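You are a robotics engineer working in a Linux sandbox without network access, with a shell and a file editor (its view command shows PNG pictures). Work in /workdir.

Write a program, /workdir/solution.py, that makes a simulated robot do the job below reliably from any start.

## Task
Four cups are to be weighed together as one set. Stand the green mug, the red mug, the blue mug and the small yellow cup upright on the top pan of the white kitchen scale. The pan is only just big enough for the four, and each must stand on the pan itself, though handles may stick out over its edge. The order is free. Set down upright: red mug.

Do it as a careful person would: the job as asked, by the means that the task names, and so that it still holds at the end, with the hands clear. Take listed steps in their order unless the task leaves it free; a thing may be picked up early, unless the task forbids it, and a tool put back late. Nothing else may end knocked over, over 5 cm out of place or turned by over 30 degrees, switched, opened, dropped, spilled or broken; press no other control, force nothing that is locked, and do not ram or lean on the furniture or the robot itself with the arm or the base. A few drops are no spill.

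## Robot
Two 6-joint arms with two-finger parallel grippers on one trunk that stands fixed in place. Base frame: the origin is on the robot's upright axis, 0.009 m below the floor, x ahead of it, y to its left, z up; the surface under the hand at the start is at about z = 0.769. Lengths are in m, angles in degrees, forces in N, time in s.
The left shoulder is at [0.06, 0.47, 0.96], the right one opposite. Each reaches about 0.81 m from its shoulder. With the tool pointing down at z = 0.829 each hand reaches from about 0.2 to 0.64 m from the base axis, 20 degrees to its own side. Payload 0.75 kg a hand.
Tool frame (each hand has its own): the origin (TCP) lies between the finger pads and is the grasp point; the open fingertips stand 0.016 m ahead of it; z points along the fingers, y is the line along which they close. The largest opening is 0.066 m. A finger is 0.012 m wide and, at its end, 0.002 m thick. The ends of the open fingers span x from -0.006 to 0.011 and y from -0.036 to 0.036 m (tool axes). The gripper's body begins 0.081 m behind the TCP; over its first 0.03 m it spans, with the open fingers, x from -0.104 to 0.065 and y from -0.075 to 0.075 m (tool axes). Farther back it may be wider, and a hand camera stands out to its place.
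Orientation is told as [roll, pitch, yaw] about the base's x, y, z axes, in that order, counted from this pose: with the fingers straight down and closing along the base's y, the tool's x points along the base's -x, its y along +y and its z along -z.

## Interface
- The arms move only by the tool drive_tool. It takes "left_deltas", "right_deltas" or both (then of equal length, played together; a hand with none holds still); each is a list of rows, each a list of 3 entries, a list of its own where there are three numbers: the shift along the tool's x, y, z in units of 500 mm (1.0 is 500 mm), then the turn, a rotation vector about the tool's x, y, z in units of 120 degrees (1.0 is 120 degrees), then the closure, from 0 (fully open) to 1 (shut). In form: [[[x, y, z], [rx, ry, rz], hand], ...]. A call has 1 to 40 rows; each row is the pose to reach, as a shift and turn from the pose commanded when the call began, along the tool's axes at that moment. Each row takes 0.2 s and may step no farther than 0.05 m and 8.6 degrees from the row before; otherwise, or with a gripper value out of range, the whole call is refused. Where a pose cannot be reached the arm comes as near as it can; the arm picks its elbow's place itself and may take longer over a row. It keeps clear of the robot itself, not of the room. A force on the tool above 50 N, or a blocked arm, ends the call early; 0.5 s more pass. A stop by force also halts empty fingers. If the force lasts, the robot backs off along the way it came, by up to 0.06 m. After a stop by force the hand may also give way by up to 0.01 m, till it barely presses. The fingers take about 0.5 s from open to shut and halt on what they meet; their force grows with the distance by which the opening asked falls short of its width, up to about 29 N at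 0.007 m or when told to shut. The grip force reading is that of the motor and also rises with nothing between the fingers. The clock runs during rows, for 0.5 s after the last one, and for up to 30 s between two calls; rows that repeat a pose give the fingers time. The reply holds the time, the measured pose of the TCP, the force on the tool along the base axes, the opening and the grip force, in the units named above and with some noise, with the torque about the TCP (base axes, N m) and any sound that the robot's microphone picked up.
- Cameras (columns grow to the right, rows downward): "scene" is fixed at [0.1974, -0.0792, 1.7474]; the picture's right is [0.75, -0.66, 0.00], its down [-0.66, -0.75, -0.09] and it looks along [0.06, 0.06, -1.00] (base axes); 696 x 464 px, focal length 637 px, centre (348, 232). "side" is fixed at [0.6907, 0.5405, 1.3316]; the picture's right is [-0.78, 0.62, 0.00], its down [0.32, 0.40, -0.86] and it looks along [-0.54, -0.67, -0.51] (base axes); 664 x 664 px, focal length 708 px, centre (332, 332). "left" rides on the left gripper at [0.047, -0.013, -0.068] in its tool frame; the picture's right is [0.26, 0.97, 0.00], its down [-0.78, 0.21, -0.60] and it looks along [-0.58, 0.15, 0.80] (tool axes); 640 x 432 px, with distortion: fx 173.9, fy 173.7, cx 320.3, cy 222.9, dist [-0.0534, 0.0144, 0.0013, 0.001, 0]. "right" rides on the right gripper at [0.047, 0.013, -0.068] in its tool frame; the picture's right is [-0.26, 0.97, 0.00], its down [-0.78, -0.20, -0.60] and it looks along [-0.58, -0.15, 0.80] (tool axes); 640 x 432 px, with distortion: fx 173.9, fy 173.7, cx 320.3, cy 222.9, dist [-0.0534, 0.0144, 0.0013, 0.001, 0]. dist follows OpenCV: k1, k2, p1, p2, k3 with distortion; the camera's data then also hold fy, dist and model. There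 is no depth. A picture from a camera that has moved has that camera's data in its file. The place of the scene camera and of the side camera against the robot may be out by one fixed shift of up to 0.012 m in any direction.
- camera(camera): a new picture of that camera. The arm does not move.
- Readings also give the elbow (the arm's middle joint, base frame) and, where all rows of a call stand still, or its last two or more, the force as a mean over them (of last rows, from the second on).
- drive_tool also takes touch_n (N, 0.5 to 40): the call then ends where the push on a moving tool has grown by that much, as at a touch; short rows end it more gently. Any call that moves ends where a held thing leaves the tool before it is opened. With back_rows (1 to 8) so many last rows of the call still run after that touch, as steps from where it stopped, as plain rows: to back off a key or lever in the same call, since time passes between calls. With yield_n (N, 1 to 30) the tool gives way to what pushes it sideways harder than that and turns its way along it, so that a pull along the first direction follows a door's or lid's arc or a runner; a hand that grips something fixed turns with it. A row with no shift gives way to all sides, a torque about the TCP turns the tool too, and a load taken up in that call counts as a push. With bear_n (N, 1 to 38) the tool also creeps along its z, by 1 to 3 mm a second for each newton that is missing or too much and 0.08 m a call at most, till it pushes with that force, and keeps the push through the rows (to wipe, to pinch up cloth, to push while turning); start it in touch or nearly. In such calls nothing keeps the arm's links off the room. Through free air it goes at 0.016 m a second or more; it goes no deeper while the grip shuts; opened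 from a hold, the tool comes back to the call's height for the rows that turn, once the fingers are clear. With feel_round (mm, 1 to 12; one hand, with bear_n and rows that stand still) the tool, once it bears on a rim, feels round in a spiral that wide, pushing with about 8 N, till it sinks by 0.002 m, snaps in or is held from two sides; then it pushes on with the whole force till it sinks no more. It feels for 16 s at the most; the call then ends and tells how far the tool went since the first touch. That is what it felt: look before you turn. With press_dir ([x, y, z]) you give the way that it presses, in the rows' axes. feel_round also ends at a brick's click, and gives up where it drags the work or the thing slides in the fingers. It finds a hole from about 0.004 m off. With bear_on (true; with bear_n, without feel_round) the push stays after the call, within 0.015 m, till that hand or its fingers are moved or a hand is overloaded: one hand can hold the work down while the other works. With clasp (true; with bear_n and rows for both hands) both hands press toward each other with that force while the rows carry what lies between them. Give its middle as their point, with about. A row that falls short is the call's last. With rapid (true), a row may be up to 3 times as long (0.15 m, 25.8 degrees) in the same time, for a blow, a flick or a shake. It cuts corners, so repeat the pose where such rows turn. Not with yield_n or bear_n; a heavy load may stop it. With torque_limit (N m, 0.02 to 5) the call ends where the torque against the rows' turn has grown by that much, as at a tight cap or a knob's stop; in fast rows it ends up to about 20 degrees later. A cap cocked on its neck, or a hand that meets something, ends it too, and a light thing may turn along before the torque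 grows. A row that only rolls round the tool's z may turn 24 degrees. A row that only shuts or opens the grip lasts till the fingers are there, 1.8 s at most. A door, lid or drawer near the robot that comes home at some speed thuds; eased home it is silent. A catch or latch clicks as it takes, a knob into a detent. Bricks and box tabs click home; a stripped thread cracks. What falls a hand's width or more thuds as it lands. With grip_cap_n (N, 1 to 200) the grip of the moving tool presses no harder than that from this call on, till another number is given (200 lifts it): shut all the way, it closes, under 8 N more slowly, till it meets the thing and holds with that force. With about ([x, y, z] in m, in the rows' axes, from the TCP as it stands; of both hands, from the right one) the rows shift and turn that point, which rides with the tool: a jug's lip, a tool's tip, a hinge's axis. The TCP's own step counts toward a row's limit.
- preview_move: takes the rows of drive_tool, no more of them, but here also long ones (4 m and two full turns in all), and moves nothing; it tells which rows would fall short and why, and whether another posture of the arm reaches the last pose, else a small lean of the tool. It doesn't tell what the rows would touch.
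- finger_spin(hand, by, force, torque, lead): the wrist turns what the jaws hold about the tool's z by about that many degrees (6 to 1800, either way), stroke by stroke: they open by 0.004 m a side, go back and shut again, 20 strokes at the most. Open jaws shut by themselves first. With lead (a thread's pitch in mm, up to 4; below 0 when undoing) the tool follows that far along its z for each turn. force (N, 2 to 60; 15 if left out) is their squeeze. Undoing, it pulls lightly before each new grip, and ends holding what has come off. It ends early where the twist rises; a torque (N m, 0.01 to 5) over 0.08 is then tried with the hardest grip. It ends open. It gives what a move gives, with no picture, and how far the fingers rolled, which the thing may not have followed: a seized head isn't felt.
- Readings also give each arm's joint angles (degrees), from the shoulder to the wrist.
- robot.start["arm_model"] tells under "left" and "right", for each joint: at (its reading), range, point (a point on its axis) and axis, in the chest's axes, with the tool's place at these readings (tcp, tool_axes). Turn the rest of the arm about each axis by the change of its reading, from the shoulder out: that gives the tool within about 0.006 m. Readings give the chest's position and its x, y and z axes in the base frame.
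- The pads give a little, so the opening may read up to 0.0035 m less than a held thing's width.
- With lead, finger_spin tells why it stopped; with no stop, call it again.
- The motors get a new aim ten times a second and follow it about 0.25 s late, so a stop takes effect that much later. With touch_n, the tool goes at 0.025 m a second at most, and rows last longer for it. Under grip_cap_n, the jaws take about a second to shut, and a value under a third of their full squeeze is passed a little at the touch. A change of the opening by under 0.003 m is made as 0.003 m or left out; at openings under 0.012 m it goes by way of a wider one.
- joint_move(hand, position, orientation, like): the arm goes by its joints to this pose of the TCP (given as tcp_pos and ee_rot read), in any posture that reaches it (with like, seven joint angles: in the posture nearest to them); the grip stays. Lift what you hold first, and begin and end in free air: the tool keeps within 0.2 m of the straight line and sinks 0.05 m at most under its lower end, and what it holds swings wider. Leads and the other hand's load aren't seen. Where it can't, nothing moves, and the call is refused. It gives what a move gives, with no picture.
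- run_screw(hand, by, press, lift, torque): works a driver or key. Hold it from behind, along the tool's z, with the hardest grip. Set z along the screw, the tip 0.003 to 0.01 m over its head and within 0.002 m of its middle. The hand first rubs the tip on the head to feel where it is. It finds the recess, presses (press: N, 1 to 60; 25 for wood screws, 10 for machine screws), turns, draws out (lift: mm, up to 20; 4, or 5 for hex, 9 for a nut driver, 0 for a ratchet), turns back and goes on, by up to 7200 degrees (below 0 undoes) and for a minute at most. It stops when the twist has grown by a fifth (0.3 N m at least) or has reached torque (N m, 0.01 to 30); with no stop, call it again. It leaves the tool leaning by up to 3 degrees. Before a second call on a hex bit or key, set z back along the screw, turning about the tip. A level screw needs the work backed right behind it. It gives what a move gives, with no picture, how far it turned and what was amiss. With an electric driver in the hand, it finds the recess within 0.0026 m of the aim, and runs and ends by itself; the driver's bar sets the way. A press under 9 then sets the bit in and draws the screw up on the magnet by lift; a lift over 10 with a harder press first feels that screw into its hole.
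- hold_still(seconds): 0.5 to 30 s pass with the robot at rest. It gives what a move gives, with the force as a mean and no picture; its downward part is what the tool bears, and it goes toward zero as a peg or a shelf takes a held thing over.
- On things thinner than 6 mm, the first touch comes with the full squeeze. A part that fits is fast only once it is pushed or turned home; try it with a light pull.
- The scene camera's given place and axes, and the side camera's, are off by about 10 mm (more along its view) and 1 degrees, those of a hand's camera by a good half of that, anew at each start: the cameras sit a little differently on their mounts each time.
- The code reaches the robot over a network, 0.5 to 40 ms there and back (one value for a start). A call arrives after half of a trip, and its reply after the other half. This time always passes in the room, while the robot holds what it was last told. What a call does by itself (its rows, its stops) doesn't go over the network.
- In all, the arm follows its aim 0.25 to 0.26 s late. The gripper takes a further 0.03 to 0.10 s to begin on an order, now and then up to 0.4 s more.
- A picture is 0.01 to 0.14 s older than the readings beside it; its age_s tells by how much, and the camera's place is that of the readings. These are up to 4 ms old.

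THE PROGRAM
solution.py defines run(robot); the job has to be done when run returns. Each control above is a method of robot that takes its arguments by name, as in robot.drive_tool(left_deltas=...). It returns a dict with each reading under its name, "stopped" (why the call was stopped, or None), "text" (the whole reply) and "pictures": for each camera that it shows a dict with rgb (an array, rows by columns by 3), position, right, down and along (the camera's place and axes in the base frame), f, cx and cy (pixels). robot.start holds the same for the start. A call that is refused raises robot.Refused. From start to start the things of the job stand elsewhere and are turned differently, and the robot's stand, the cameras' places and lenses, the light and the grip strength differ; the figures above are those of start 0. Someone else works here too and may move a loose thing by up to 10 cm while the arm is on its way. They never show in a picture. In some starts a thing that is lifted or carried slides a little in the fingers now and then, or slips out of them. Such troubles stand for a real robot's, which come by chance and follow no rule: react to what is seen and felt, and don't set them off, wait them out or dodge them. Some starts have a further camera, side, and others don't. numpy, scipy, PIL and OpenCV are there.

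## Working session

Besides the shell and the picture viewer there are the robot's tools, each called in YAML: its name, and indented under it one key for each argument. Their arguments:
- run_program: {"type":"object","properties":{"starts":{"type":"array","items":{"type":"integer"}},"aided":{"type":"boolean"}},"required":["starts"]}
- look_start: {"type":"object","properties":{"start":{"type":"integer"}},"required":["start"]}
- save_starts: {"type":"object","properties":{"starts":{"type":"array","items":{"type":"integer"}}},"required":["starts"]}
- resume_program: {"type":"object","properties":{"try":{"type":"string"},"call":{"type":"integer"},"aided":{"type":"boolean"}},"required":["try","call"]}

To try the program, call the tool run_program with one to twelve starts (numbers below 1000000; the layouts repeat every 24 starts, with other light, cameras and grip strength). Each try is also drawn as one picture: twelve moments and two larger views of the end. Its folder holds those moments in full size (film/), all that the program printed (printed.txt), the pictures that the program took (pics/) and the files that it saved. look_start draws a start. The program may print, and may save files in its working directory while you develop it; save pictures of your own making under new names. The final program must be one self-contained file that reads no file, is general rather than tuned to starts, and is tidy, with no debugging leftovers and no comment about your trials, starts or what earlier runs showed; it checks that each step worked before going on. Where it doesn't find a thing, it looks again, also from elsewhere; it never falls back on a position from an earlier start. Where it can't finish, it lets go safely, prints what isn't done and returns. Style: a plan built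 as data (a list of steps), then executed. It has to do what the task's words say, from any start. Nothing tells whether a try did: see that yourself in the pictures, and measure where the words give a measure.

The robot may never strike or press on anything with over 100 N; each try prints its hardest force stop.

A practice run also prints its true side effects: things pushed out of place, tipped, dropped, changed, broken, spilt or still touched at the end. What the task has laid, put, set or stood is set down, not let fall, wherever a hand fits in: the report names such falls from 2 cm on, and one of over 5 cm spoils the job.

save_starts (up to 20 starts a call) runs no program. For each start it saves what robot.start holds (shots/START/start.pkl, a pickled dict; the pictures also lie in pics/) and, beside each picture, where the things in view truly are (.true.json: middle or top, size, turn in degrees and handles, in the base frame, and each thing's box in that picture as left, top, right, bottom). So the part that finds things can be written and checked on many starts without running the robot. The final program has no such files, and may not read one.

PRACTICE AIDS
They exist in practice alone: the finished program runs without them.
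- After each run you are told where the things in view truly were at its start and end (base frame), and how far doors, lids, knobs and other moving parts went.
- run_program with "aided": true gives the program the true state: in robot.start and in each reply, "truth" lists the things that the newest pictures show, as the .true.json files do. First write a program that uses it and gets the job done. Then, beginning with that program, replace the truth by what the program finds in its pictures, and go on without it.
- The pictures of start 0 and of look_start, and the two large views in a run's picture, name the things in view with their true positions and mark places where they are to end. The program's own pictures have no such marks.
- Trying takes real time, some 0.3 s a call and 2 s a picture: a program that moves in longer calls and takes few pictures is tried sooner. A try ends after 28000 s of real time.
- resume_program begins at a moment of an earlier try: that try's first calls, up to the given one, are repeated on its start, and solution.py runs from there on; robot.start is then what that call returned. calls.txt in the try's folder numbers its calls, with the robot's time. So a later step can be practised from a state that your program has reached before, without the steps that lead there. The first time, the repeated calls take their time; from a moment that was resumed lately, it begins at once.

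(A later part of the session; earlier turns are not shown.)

View /tmp/m.png

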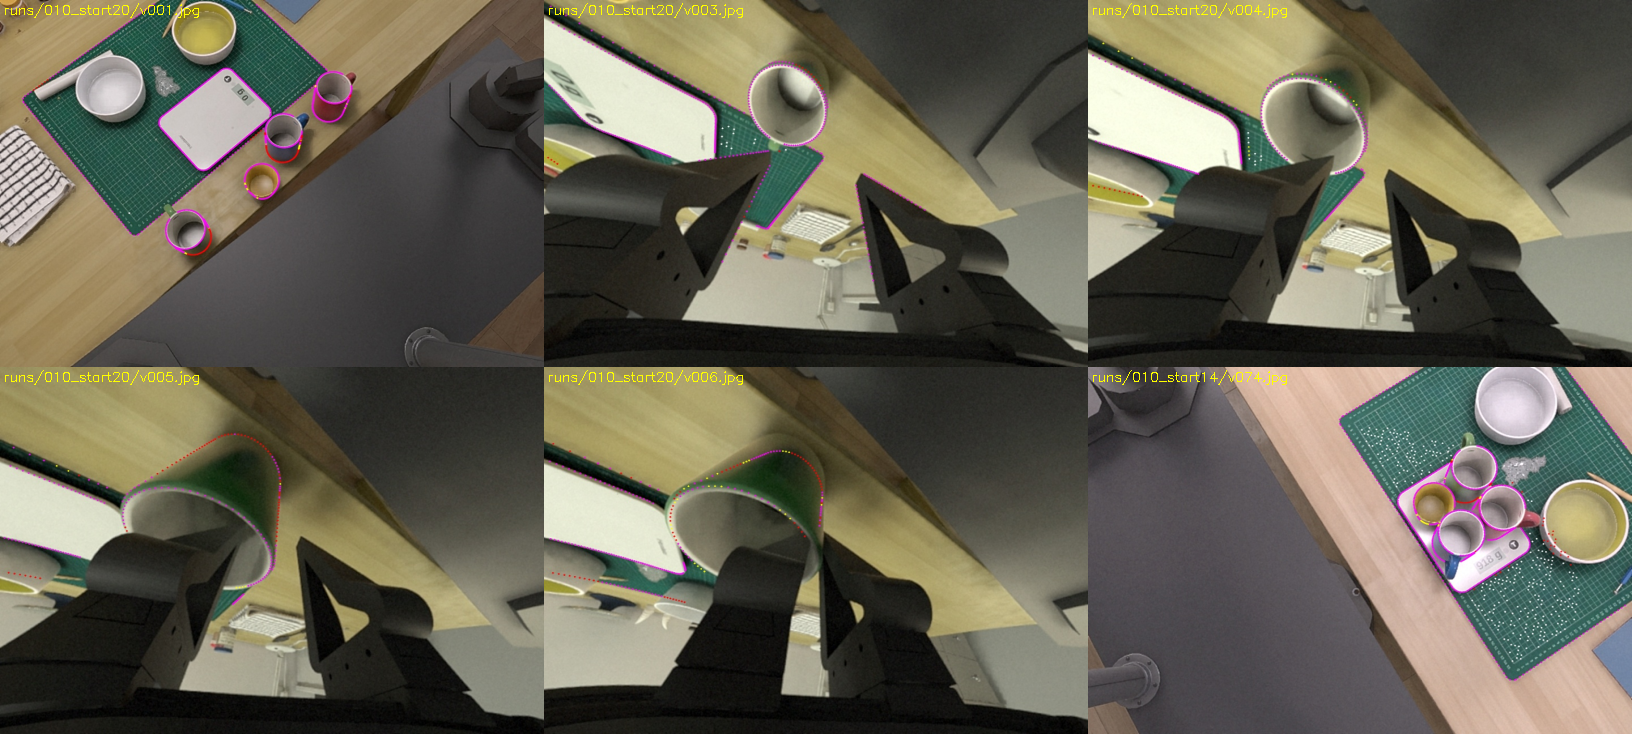

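```bash
cd /workdir && wc -l src/* && cat src/80_plan* src/90_job*
```

```text
  106 src/10_geom.py
   46 src/20_kin.py
  181 src/30_shapes.py
   88 src/40_view.py
  249 src/50_world.py
  233 src/60_find.py
  135 src/70_arm.py
  204 src/80_plan.py
  326 src/90_job.py
 1568 total
# ----------------------------------------------------------------------------------------------
# Planning: which cup goes to which corner of the pan, in which hand, by which grasp and way
# ----------------------------------------------------------------------------------------------

CUP_GAP = 0.003                     # between two mugs on the pan
CORNERS = [PAN_MIDDLE + (MUG.top_radius + CUP_GAP / 2) * np.array(signs) for signs in ((1, 1), (1, -1), (-1, 1), (-1, -1))]
CORNER_TOLERANCE = 0.007
GRASP_OPENING = 0.040
CARRY_LEVEL = PLATE_TOP + 0.016     # of a carried cup's foot over the table: low, so that a slip does no harm
HIGH_LEVEL = PLATE_TOP + MUG.height + 0.025
TRUNK = np.array([[-0.23, -0.61, 0.775], [0.19, 0.61, 0.845]])      # the slab that bears the shoulders
HANDLE_BOX = np.array([[0.037, -HANDLE_RADIUS, 0.018], [0.078, HANDLE_RADIUS, 0.090]])
HOPELESS = 1000.0                   # cost of what cannot be done


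def hand_points(opening):
    """Points on the fingers, the camera and the front of the gripper's body."""
    fingers = [(np.interp(z, FINGER_Z, edge), side * (opening / 2 + out * np.interp(z, FINGER_Z, FINGER_THICK)), z)
               for z in (0.016, 0.0, -0.02, -0.04, -0.06) for edge in (FINGER_X_LOW, FINGER_X_HIGH)
               for side in (-1, 1) for out in (0, 1)]
    camera = itertools.product((0.035, 0.065), (-0.03, 0, 0.03), (-0.064,))
    body = itertools.product(np.linspace(-0.104, 0.065, 6), np.linspace(-0.075, 0.075, 5), (-0.081,))
    return np.array([*fingers, *camera, *body])


def handle_points(shape):
    return (HANDLE + [HANDLE_RADIUS, 0, 0])[2:-2] if shape.is_mug else np.zeros((1, 3))


def cup_points(shape):
    rings = [shape.radius_at(z) * spokes(around(20)) + z * UP for z in np.array([0, 0.5, 1]) * shape.height]
    return np.vstack([*rings, handle_points(shape)])


def spread_out(poses, points):
    """The points in each of a stack of poses."""
    return np.einsum("...ij,nj->...ni", poses[..., :3, :3], points, optimize=True) + poses[..., None, :3, 3]


def box_gap(box, points):
    out = np.maximum(box[0] - points, points - box[1])
    return np.linalg.norm(np.maximum(out, 0), axis=-1) + np.minimum(out.max(-1), 0)


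@dataclass
class Obstacle:
    shape: CupShape
    pose: np.ndarray
    has_handle: bool

    def gap(self, points):
        own = apply(inverse(self.pose), points)
        over = own[..., 2] - self.shape.height
        beside = np.hypot(own[..., 0], own[..., 1]) - self.shape.radius_at(np.minimum(own[..., 2], self.shape.height))
        gap = np.hypot(np.maximum(over, 0), np.maximum(beside, 0)) + np.minimum(np.maximum(over, beside), 0)
        return np.minimum(gap, box_gap(HANDLE_BOX, own)) if self.has_handle else gap


def standing(world, cups):
    return [Obstacle(CUPS[cup], world.pose(cup), CUPS[cup].is_mug) for cup in cups]


def clearance(points, obstacles):
    """Least distance of each set of points from the obstacles and from the robot's own trunk."""
    return np.min([box_gap(TRUNK, points).min(-1)] + [obstacle.gap(points).min(-1) for obstacle in obstacles], 0)


def gap_cost(gap, wanted=0.018):
    return (np.maximum(wanted - gap, 0) / 0.008) ** 2 + HOPELESS * (gap < 0.001)


def reach_cost(room):
    return (np.maximum(14 * DEG - room, 0) / (8 * DEG)) ** 2 + HOPELESS * (room < 0)


def corner_pose(world, corner, yaw=0.0):
    """Pose of a cup in a corner of the pan; yaw counts from the direction away from the pan's middle."""
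    x, y = CORNERS[corner] - PAN_MIDDLE
    return world.pose("scale") @ flat_frame(*CORNERS[corner], PLATE_TOP, np.arctan2(y, x) + yaw)


def corners_taken(world):
    """The cups that stand where they should, with their corners."""
    taken = {}
    for cup, corner in itertools.product(CUPS, range(len(CORNERS))):
        if cup in world.found and not world.holds(cup):
            if np.linalg.norm((world.pose(cup) - corner_pose(world, corner))[:3, 3]) < CORNER_TOLERANCE:
                taken[cup] = corner
    return taken


def rim_grasp(shape, azimuth, side, lean):
    """Tool pose in a cup's frame that pinches the wall under the rim, the pads flat on it."""
    outward = spokes(np.array(azimuth))
    z = -(np.cos(shape.taper) * UP + np.sin(shape.taper) * outward)
    y = side * (np.cos(shape.taper) * outward - np.sin(shape.taper) * UP)
    level = shape.height - shape.grip_depth
    return frame(np.array([np.cross(y, z), y, z]).T @ rot_y(-lean),
                 (shape.radius_at(level) - shape.wall / 2) * outward + level * UP)


@dataclass
class Transfer:
    """How one cup gets to its corner."""
    cup: str
    corner: int
    hand: str
    grasp: np.ndarray       # the tool's pose in the cup's frame
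    yaw: float              # of the cup in its corner
    source: np.ndarray      # the cup's pose when this was planned
    cost: float


def best_transfers(world, cup, corners, taken):
    """For each of the free corners, listed in the order in which they get filled, the cheapest transfer there."""
    shape, source = CUPS[cup], world.pose(cup)
    choices = np.array(list(itertools.product(around(24), (-1, 1), np.arange(-15, 36, 10) * DEG)))
    grasps = np.array([rim_grasp(shape, *choice) for choice in choices])
    yaws = np.arange(-90, 91, 15) * DEG if shape.is_mug else around(24)
    fingers = hand_points(GRASP_OPENING)
    later = {corner: Obstacle(MUG, corner_pose(world, corner), False) for corner in corners}
    others = standing(world, [other for other in CUPS if other != cup])
    around_source = others + [mug for mug in later.values() if len(corners) > 1 and mug.gap(source[:3, 3]) > 0.04]
    pick_cost = ((choices[:, 2] - shape.best_lean) / (20 * DEG)) ** 2
    pick_cost += gap_cost(clearance(spread_out(source @ grasps, fingers), around_source))
    if shape.is_mug:
        pick_cost += gap_cost(box_gap(HANDLE_BOX, spread_out(grasps, hand_points(0.01))).min(-1), 0.014)
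    transfers = {}
    for rank, corner in enumerate(corners):
        targets = np.array([corner_pose(world, corner, yaw) for yaw in yaws])
        tools = targets[:, None] @ grasps
        cost = pick_cost + gap_cost(clearance(spread_out(tools, fingers),
                                              standing(world, taken) + [later[earlier] for earlier in corners[:rank]]))
        if shape.is_mug:
            neighbours = standing(world, taken) + [mug for other, mug in later.items() if other != corner]
            handle_gap = clearance(spread_out(targets, handle_points(shape)), neighbours) - HANDLE_RADIUS
            cost += (gap_cost(handle_gap) + (yaws / (50 * DEG)) ** 2)[:, None]
        options = []
        for hand in HANDS:
            ends = [[joints_for(hand, raised(poses, dz)) for dz in (0, 0.07)] for poses in (source @ grasps, tools)]
            total = cost + sum(reach_cost(np.minimum(joint_room(low), joint_room(high))) for low, high in ends)
            total += ((ends[0][0] - ends[1][0])[..., 5] / (150 * DEG)) ** 2
            i, j = np.unravel_index(np.argmin(total), total.shape)
            options.append(Transfer(cup, corner, hand, grasps[j], yaws[i], source, total[i, j]))
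        transfers[corner] = min(options, key=lambda option: option.cost)
    return transfers


def crowding(world, transfers):
    """Cost of an order of transfers: how long their straight ways are and how near they pass other cups."""
    places, cost = {cup: world.pose(cup)[:2, 3] for cup in CUPS}, 0.0
    for transfer in transfers:
        start, end = places.pop(transfer.cup), corner_pose(world, transfer.corner)[:2, 3]
        gaps = np.linalg.norm(np.linspace(start, end, 15)[:, None] - list(places.values()), axis=2) - 2 * MUG.top_radius
        cost += 4 * np.linalg.norm(end - start) + 60 * max(0, -gaps.min()) + HOPELESS * (gaps[-1].min() < -0.015)
        places[transfer.cup] = end
    return cost


def choose_transfers(world):
    """The cheapest set of transfers that fills the free corners, those far from the robot first."""
    taken = corners_taken(world)
    cups = [cup for cup in CUPS if cup not in taken]
    corners = sorted(set(range(len(CORNERS))) - set(taken.values()),
                     key=lambda corner: -np.linalg.norm(corner_pose(world, corner)[:2, 3]))
    options = {cup: best_transfers(world, cup, corners, taken) for cup in cups}
    sets = [[options[cup][corner] for cup, corner in zip(order, corners)] for order in itertools.permutations(cups)]
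    return min(sets, key=lambda transfers: sum(transfer.cost for transfer in transfers) + crowding(world, transfers))


def find_way(world, goal):
    """Level poses of the held cup that lead to the goal, and whether they keep clear of everything."""
    cup, hand = world.hold.cup, world.hold.hand
    start = world.pose(cup)
    tool = inverse(start) @ world.tool(hand)
    points = np.vstack([cup_points(CUPS[cup]), apply(tool, hand_points(0.005))])
    obstacles = standing(world, [other for other in CUPS if other != cup])
    a, b, s = start[:3, 3], goal[:3, 3], np.linspace(0, 1, 31)[:, None]
    lead_outs = [a + (b - a) / 3, *(a + 0.09 * spokes(around(8)))]
    lead_ins = [b + (a - b) / 3, *(b + 0.08 * spokes(around(12))), *(b + 0.16 * spokes(around(12)))]
    curves = np.array([(1 - s) ** 3 * a + 3 * s * (1 - s) * ((1 - s) * first + s * second) + s ** 3 * b
                       for first in lead_outs for second in lead_ins])
    curves[..., 2] = b[2]
    length = np.linalg.norm(np.diff(curves, axis=1), axis=2).sum(1)
    from_ends = np.minimum(*(np.linalg.norm((curves - end)[..., :2], axis=2) for end in (a, b)))
    beyond = np.linalg.norm(curves[..., :2], axis=2).max(1) - max(np.linalg.norm(a[:2]), np.linalg.norm(b[:2]))
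    shortest, ways = wrap(yaw_of(goal) - yaw_of(start)), []
    for turn, (begin, end) in itertools.product((shortest, shortest - 2 * np.pi * np.sign(shortest)),
                                                ((0, 0.85), (0, 0.4), (0.4, 0.85))):
        yaws = yaw_of(start) + turn * np.clip((s[:, 0] - begin) / (end - begin), 0, 1)
        poses = np.tile(np.array([flat_frame(0, 0, 0, yaw) for yaw in yaws]), (len(curves), 1, 1, 1))
        poses[..., :3, 3] = curves
        joints = joints_for(hand, poses @ tool)
        room = joint_room(joints).min(1) + 5 * DEG
        fit = np.flatnonzero((room > 0) & (np.abs(np.diff(joints, axis=1)).max((1, 2)) < 60 * DEG))
        if len(fit):
            gaps = clearance(spread_out(poses[fit], points), obstacles)
            lack = np.maximum(np.minimum(0.002 + 0.5 * from_ends[fit], 0.025) - gaps, 0).max(1)
            cost = 5 * length[fit] + (lack / 0.005) ** 2 + 100 * np.maximum(beyond[fit], 0) + reach_cost(room[fit])
            best = np.argmin(cost)
            ways.append((cost[best] + 0.1 * abs(turn) / (end - begin), poses[fit[best]], lack[best] < 0.013))
    if not ways:
        raise Trouble(f"the {hand} arm cannot take the {cup} cup to its place")
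    return min(ways, key=lambda way: way[0])[1:]
# ----------------------------------------------------------------------------------------------
# The job
# ----------------------------------------------------------------------------------------------

ACTIONS = ("approach", "grip", "lift", "carry", "set_down", "release", "check")
MOST_PLANS = 12
CLEAR_LEVEL = 0.175         # of the grasp point over the table, where a hand is clear of all cups
STAND_OFF = 0.03            # how far from its corner a carried cup halts for a look


@dataclass
class Step:
    action: str
    transfer: Transfer


def make_plan(world):
    return [Step(action, transfer) for transfer in choose_transfers(world) for action in ACTIONS]


def mismatch(a, b, height, weight_of_z=1.0):
    """How far apart two poses put the ends of an upright of this height."""
    ends = [0 * UP, height * UP]
    return np.linalg.norm((apply(a, ends) - apply(b, ends)) * (1, 1, weight_of_z), axis=1).max()


def bearing(hand, point):
    x, y = np.asarray(point)[:2] - SHOULDER[hand][:2]
    return np.arctan2(y, x)


def facing_out(hand, azimuth, distance, height, lean=0.0):
    """Tool pose this far from the shoulder, with the fingers down and the camera looking away from it."""
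    at = SHOULDER[hand] * (1, 1, 0) + distance * spokes(np.array(azimuth)) + height * UP
    return frame(rot_z(azimuth) @ FINGERS_DOWN @ rot_y(-lean), at)


class Job:
    def __init__(self, robot):
        self.robot, self.world = robot, World(robot.start)
        self.arms = {hand: Arm(robot, self.world, hand) for hand in HANDS}
        self.aligned = set()        # hands whose camera has seen the scale
        self.confirmed, self.missing = set(), set()     # by the latest picture
        for hand in HANDS:
            find_mount(self.world, View(hand, robot.start["pictures"][hand]))
        view = View("scene", robot.start["pictures"]["scene"])
        score, place = find_slab(self.world, view, "scale")
        camera = view.told_pose
        looked_at = camera[:3, 3] + camera[:3, 2] * (TABLE_HEIGHT - camera[2, 3]) / camera[2, 2]
        self.first_guess = np.array(place[:2] if score > SURE_FIND["scale"] else looked_at[:2])

    # Looking

    @property
    def middle(self):
        return self.world["scale"][:2] if "scale" in self.world.found else self.first_guess

    def look(self, camera):
        picture = self.robot.camera(camera=camera)["pictures"][camera]
        view = View(camera, picture, self.arms[camera].opening if camera in HANDS else FULL_OPENING)
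        if camera in HANDS:
            self.world.arm_moved(camera, joints_for(camera, view.told_pose @ inverse(self.world.told_mount[camera])))
        self.confirmed, self.missing = take_in(self.world, view)
        if camera in HANDS and "scale" in self.confirmed:
            self.aligned.add(camera)
        return self.confirmed

    def look_over(self, hand, point, turn=0.0):
        """Holds a hand's camera high over the table with this point in view, and looks."""
        arm = self.arms[hand]
        distance = np.clip(np.linalg.norm(point - SHOULDER[hand][:2]) - 0.08, 0.27, 0.48)
        pose = facing_out(hand, bearing(hand, point), distance, self.world["table"][0] + 0.23, -12 * DEG)
        self.make_room_for(hand)
        arm.set_opening(FULL_OPENING)
        arm.swing(arm.readings_for(pose @ frame(rot_z(turn))))
        return self.look(hand)

    def survey(self):
        """Makes sure of the scale and of every cup: from the scene camera, else from the hands' cameras."""
        for hand in HANDS:
            self.park(hand)
        unseen = {"scale", *CUPS} - self.look("scene")
        ahead = unit(self.middle)
        sweep = [self.middle + along * ahead + across * ahead[::-1] * (-1, 1)
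                 for along, across in ((-0.12, 0), (-0.15, 0.2), (-0.15, -0.2), (0.05, 0.25), (0.05, -0.25), (0.1, 0))]
        last_seen = [self.world[name][:2].copy() for name in sorted(unseen & self.world.found)]
        for point, turn in [(p, t) for p in last_seen for t in (0, 70 * DEG)] + [(p, 0) for p in sweep]:
            if unseen:
                hand = min(HANDS, key=lambda hand: np.linalg.norm(point - SHOULDER[hand][:2]))
                unseen -= self.look_over(hand, point, turn)
        if unseen:
            raise Trouble("cannot see: " + ", ".join(sorted(unseen)))

    # Keeping the hands out of the way

    def rise(self, hand):
        """Lifts an empty hand straight up until it is clear of the cups."""
        arm = self.arms[hand]
        lack = self.world["table"][0] + CLEAR_LEVEL - arm.pose[2, 3]
        if lack > 0.01:
            arm.move(raised(arm.pose, lack), CAREFUL, free=False)
        arm.regain_aim()

    def park(self, hand):
        arm, outward = self.arms[hand], np.sign(SHOULDER[hand][1])
        azimuth = outward * np.clip(outward * bearing(hand, self.middle) + 80 * DEG, 0, 100 * DEG)
        joints = joints_for(hand, facing_out(hand, azimuth, 0.27, 1.1))
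        if np.abs(joints - arm.joints).max() > 8 * DEG:
            self.rise(hand)
            arm.swing(joints)

    def make_room_for(self, hand):
        self.park(HANDS[1 - HANDS.index(hand)])

    # Taking a cup

    def grasp_pose(self, transfer):
        """Where the tool has to be to grip the cup, which must still stand as the plan took it to."""
        pose, shape = self.world.pose(transfer.cup), CUPS[transfer.cup]
        turned = shape.is_mug and abs(wrap(yaw_of(pose) - yaw_of(transfer.source))) > 15 * DEG
        if turned or np.linalg.norm((pose - transfer.source)[:2, 3]) > 0.025:
            raise Trouble(f"the {transfer.cup} cup has been moved")
        return frame(transfer.source[:3, :3], pose[:3, 3]) @ transfer.grasp

    def see_cup(self, transfer):
        if transfer.cup not in self.look(transfer.hand):
            raise Trouble(f"the {transfer.hand} hand does not see the {transfer.cup} cup")

    def bring_hand(self, transfer, height, tolerance, pace):
        """Steers the open hand by its camera to this height over the grasp."""
        arm = self.arms[transfer.hand]
        for _ in range(4):
            arm.move(raised(self.grasp_pose(transfer), height), pace)
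            self.see_cup(transfer)
            off = mismatch(arm.pose, raised(self.grasp_pose(transfer), height), 0.016)
            if off < tolerance:
                return
        if off > 0.006:
            raise Trouble(f"the {transfer.hand} hand does not settle at the {transfer.cup} cup")

    def approach(self, transfer):
        hand, arm = transfer.hand, self.arms[transfer.hand]
        self.make_room_for(hand)
        if hand not in self.aligned and "scale" not in self.look_over(hand, self.middle):
            raise Trouble(f"the {hand} hand does not see the scale")
        pose = self.grasp_pose(transfer)
        arm.swing(arm.readings_for(raised(pose, self.world["table"][0] + CLEAR_LEVEL - pose[2, 3])))
        self.look(hand)
        arm.set_opening(GRASP_OPENING)
        self.bring_hand(transfer, CUPS[transfer.cup].grip_depth + FINGER_Z[-1] + 0.015, 0.005, CAREFUL)

    def grip(self, transfer):
        arm = self.arms[transfer.hand]
        self.bring_hand(transfer, 0.0, 0.002, CAREFUL)
        arm.set_opening(0.0)
        if arm.opening > CUPS[transfer.cup].wall + 0.008:
            raise Trouble(f"the fingers did not shut on the wall of the {transfer.cup} cup")
        self.world.take_hold(transfer.cup, transfer.hand)
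        self.check_hold()

    # Holding a cup

    def grip_depth(self):
        """How far the grasp point lies under the held cup's rim."""
        hold = self.world.hold
        return CUPS[hold.cup].height - (inverse(self.world.pose(hold.cup)) @ self.world.tool(hold.hand))[2, 3]

    def check_hold(self):
        """Looks at the cup in the hand; its wall has to be between the fingers."""
        cup, hand = self.world.hold.cup, self.world.hold.hand
        seen = cup in self.look(hand) or cup in self.look(hand)
        x, y, z = (inverse(self.world.pose(cup)) @ self.world.tool(hand))[:3, 3]
        if not seen or self.grip_depth() < -FINGER_Z[-1] or abs(np.hypot(x, y) - CUPS[cup].radius_at(z)) > 0.012:
            self.world.let_go(0.015)
            raise Trouble(f"the {cup} cup is no longer in the hand")

    def tool_for(self, cup_poses):
        hold = self.world.hold
        return cup_poses @ inverse(self.world.pose(hold.cup)) @ self.world.tool(hold.hand)

    def level_pose(self, level):
        """The held cup's pose, set upright with its foot this far over the table."""
        pose = self.world.pose(self.world.hold.cup)
        return flat_frame(*pose[:2, 3], self.world["table"][0] + level, yaw_of(pose))

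    def spot(self, transfer):
        """The cup's pose in its corner, shifted as far as its neighbours need."""
        pose = corner_pose(self.world, transfer.corner, transfer.yaw)
        for other in 3 * [cup for cup in CUPS if cup != transfer.cup]:
            away = (pose - self.world.pose(other))[:2, 3]
            height = min(CUPS[other].height, CUPS[transfer.cup].height)
            needed = CUPS[other].radius_at(height) + CUPS[transfer.cup].radius_at(height) + 0.8 * CUP_GAP
            pose[:2, 3] += unit(away) * max(0, needed - np.linalg.norm(away))
        if np.linalg.norm((pose - corner_pose(self.world, transfer.corner))[:2, 3]) > 1.5 * CORNER_TOLERANCE:
            raise Trouble(f"the place for the {transfer.cup} cup is not free")
        return pose

    def bring_cup(self, transfer, height, tolerance):
        """Steers the held cup by the hand's camera to this height over its spot."""
        cup = transfer.cup
        for _ in range(5):
            self.arms[transfer.hand].move(self.tool_for(raised(self.spot(transfer), height)), GENTLE)
            self.check_hold()
            off = mismatch(self.world.pose(cup), raised(self.spot(transfer), height), CUPS[cup].height, 0.5)
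            if off < tolerance:
                return
        if off > CORNER_TOLERANCE:
            raise Trouble(f"the {cup} cup does not settle over its place")

    def lift_to(self, level):
        self.arms[self.world.hold.hand].move(self.tool_for(self.level_pose(level)), CAREFUL)
        self.check_hold()

    def lift(self, transfer):
        self.lift_to(CARRY_LEVEL)
        if self.grip_depth() < CUPS[transfer.cup].grip_depth - 0.008:
            raise Trouble(f"the {transfer.cup} cup has slid in the fingers")

    def next_leg(self, way):
        """The part of a way up to the next halt for a look: before the scale's edge, or before the end."""
        gone = np.cumsum(np.linalg.norm(np.diff(way[:, :3, 3], axis=0, prepend=way[:1, :3, 3]), axis=1))
        off_plate = box_gap(np.array([-PLATE_HALF, PLATE_HALF]), (inverse(self.world.pose("scale")) @ way)[:, :2, 3])
        near_plate = off_plate < MUG.top_radius + 0.012
        halts = gone > gone[-1] - STAND_OFF
        if (gone[~near_plate] > STAND_OFF).any() and not near_plate[0]:
            halts |= near_plate
        return way[:np.argmax(halts)]

    def travel(self, goal):
        """Carries the held cup toward a goal on the table or the pan; low, unless other cups bar the way.
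        Gives the level that it went at."""
        table, arm = self.world["table"][0], self.arms[self.world.hold.hand]
        for _ in range(4):
            for level in (CARRY_LEVEL, HIGH_LEVEL):
                way, clear = find_way(self.world, raised(goal(), table + level - goal()[2, 3]))
                if clear:
                    break
            if abs(self.world.pose(self.world.hold.cup)[2, 3] - table - level) > 0.008:
                self.lift_to(level)
            leg = self.next_leg(way)
            if len(leg) > 1:
                tools = self.tool_for(leg)
                rows = np.cumsum([0] + [rows_needed(a, b, CAREFUL) for a, b in zip(tools, tools[1:])])
                marks = np.interp(rows[-1] * eased(2 + int(1.3 * rows[-1])), rows, range(len(rows)))
                arm.follow([blend(tools[int(mark)], tools[int(np.ceil(mark))], mark % 1) for mark in marks])
                self.check_hold()
            if np.linalg.norm((self.world.pose(self.world.hold.cup) - goal())[:2, 3]) < 1.8 * STAND_OFF:
                return level
        raise Trouble(f"the {self.world.hold.cup} cup does not get to its place")

    def carry(self, transfer):
        self.look("scene")
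        level = self.travel(lambda: self.spot(transfer))
        for height in np.arange(level - PLATE_TOP, 0.012, -0.03):
            self.bring_cup(transfer, height, 0.004)

    def foot_height(self):
        """Of the held cup's lowest point over the table."""
        pose = self.world.pose(self.world.hold.cup)
        return pose[2, 3] - CUPS[self.world.hold.cup].base_radius * np.sin(tilt_of(pose)) - self.world["table"][0]

    def touch_down(self, ground):
        """Lowers the held cup until its foot bears on ground of this height."""
        arm = self.arms[self.world.hold.hand]
        for _ in range(4):
            before = self.foot_height() - ground
            arm.move(raised(arm.pose, -max(before, 0) - 0.002), GENTLE, free=False)
            self.check_hold()
            after = self.foot_height() - ground
            if after < 0.0015 or before - 0.001 < after < 0.004:
                return
        raise Trouble(f"the {self.world.hold.cup} cup does not come down")

    def set_down(self, transfer):
        self.bring_cup(transfer, 0.008, 0.0018)
        self.touch_down(PLATE_TOP)

    def open_hand(self):
        hand = self.world.hold.hand
        self.arms[hand].set_opening(GRASP_OPENING)
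        self.world.let_go(0.002)
        self.look(hand)

    def release(self, transfer):
        self.open_hand()
        self.rise(transfer.hand)
        self.look(transfer.hand)

    def check(self, transfer):
        self.survey()
        if corners_taken(self.world).get(transfer.cup) != transfer.corner:
            raise Trouble(f"the {transfer.cup} cup does not stand in its corner")

    # After trouble

    def stand_down(self, source):
        """Sets a cup that is still held back down and takes both hands away."""
        if self.world.hold:
            self.check_hold()
            self.travel(lambda: source)
            self.arms[self.world.hold.hand].move(self.tool_for(raised(source, 0.008)), GENTLE)
            self.check_hold()
            self.touch_down(source[2, 3] - self.world["table"][0])
            self.open_hand()
        for hand, arm in self.arms.items():
            if arm.closure > 0.5:
                arm.set_opening(GRASP_OPENING)
            self.rise(hand)


def run(robot):
    job, source = Job(robot), None
    for _ in range(MOST_PLANS):
        try:
            job.stand_down(source)
            job.survey()
            plan = make_plan(job.world)
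            if not plan:
                print("All four cups stand on the pan.")
                return
            for step in plan:
                source = step.transfer.source
                getattr(job, step.action)(step.transfer)
        except (Trouble, robot.Refused) as trouble:
            print("Planning anew:", trouble)
    print("Not done")
```

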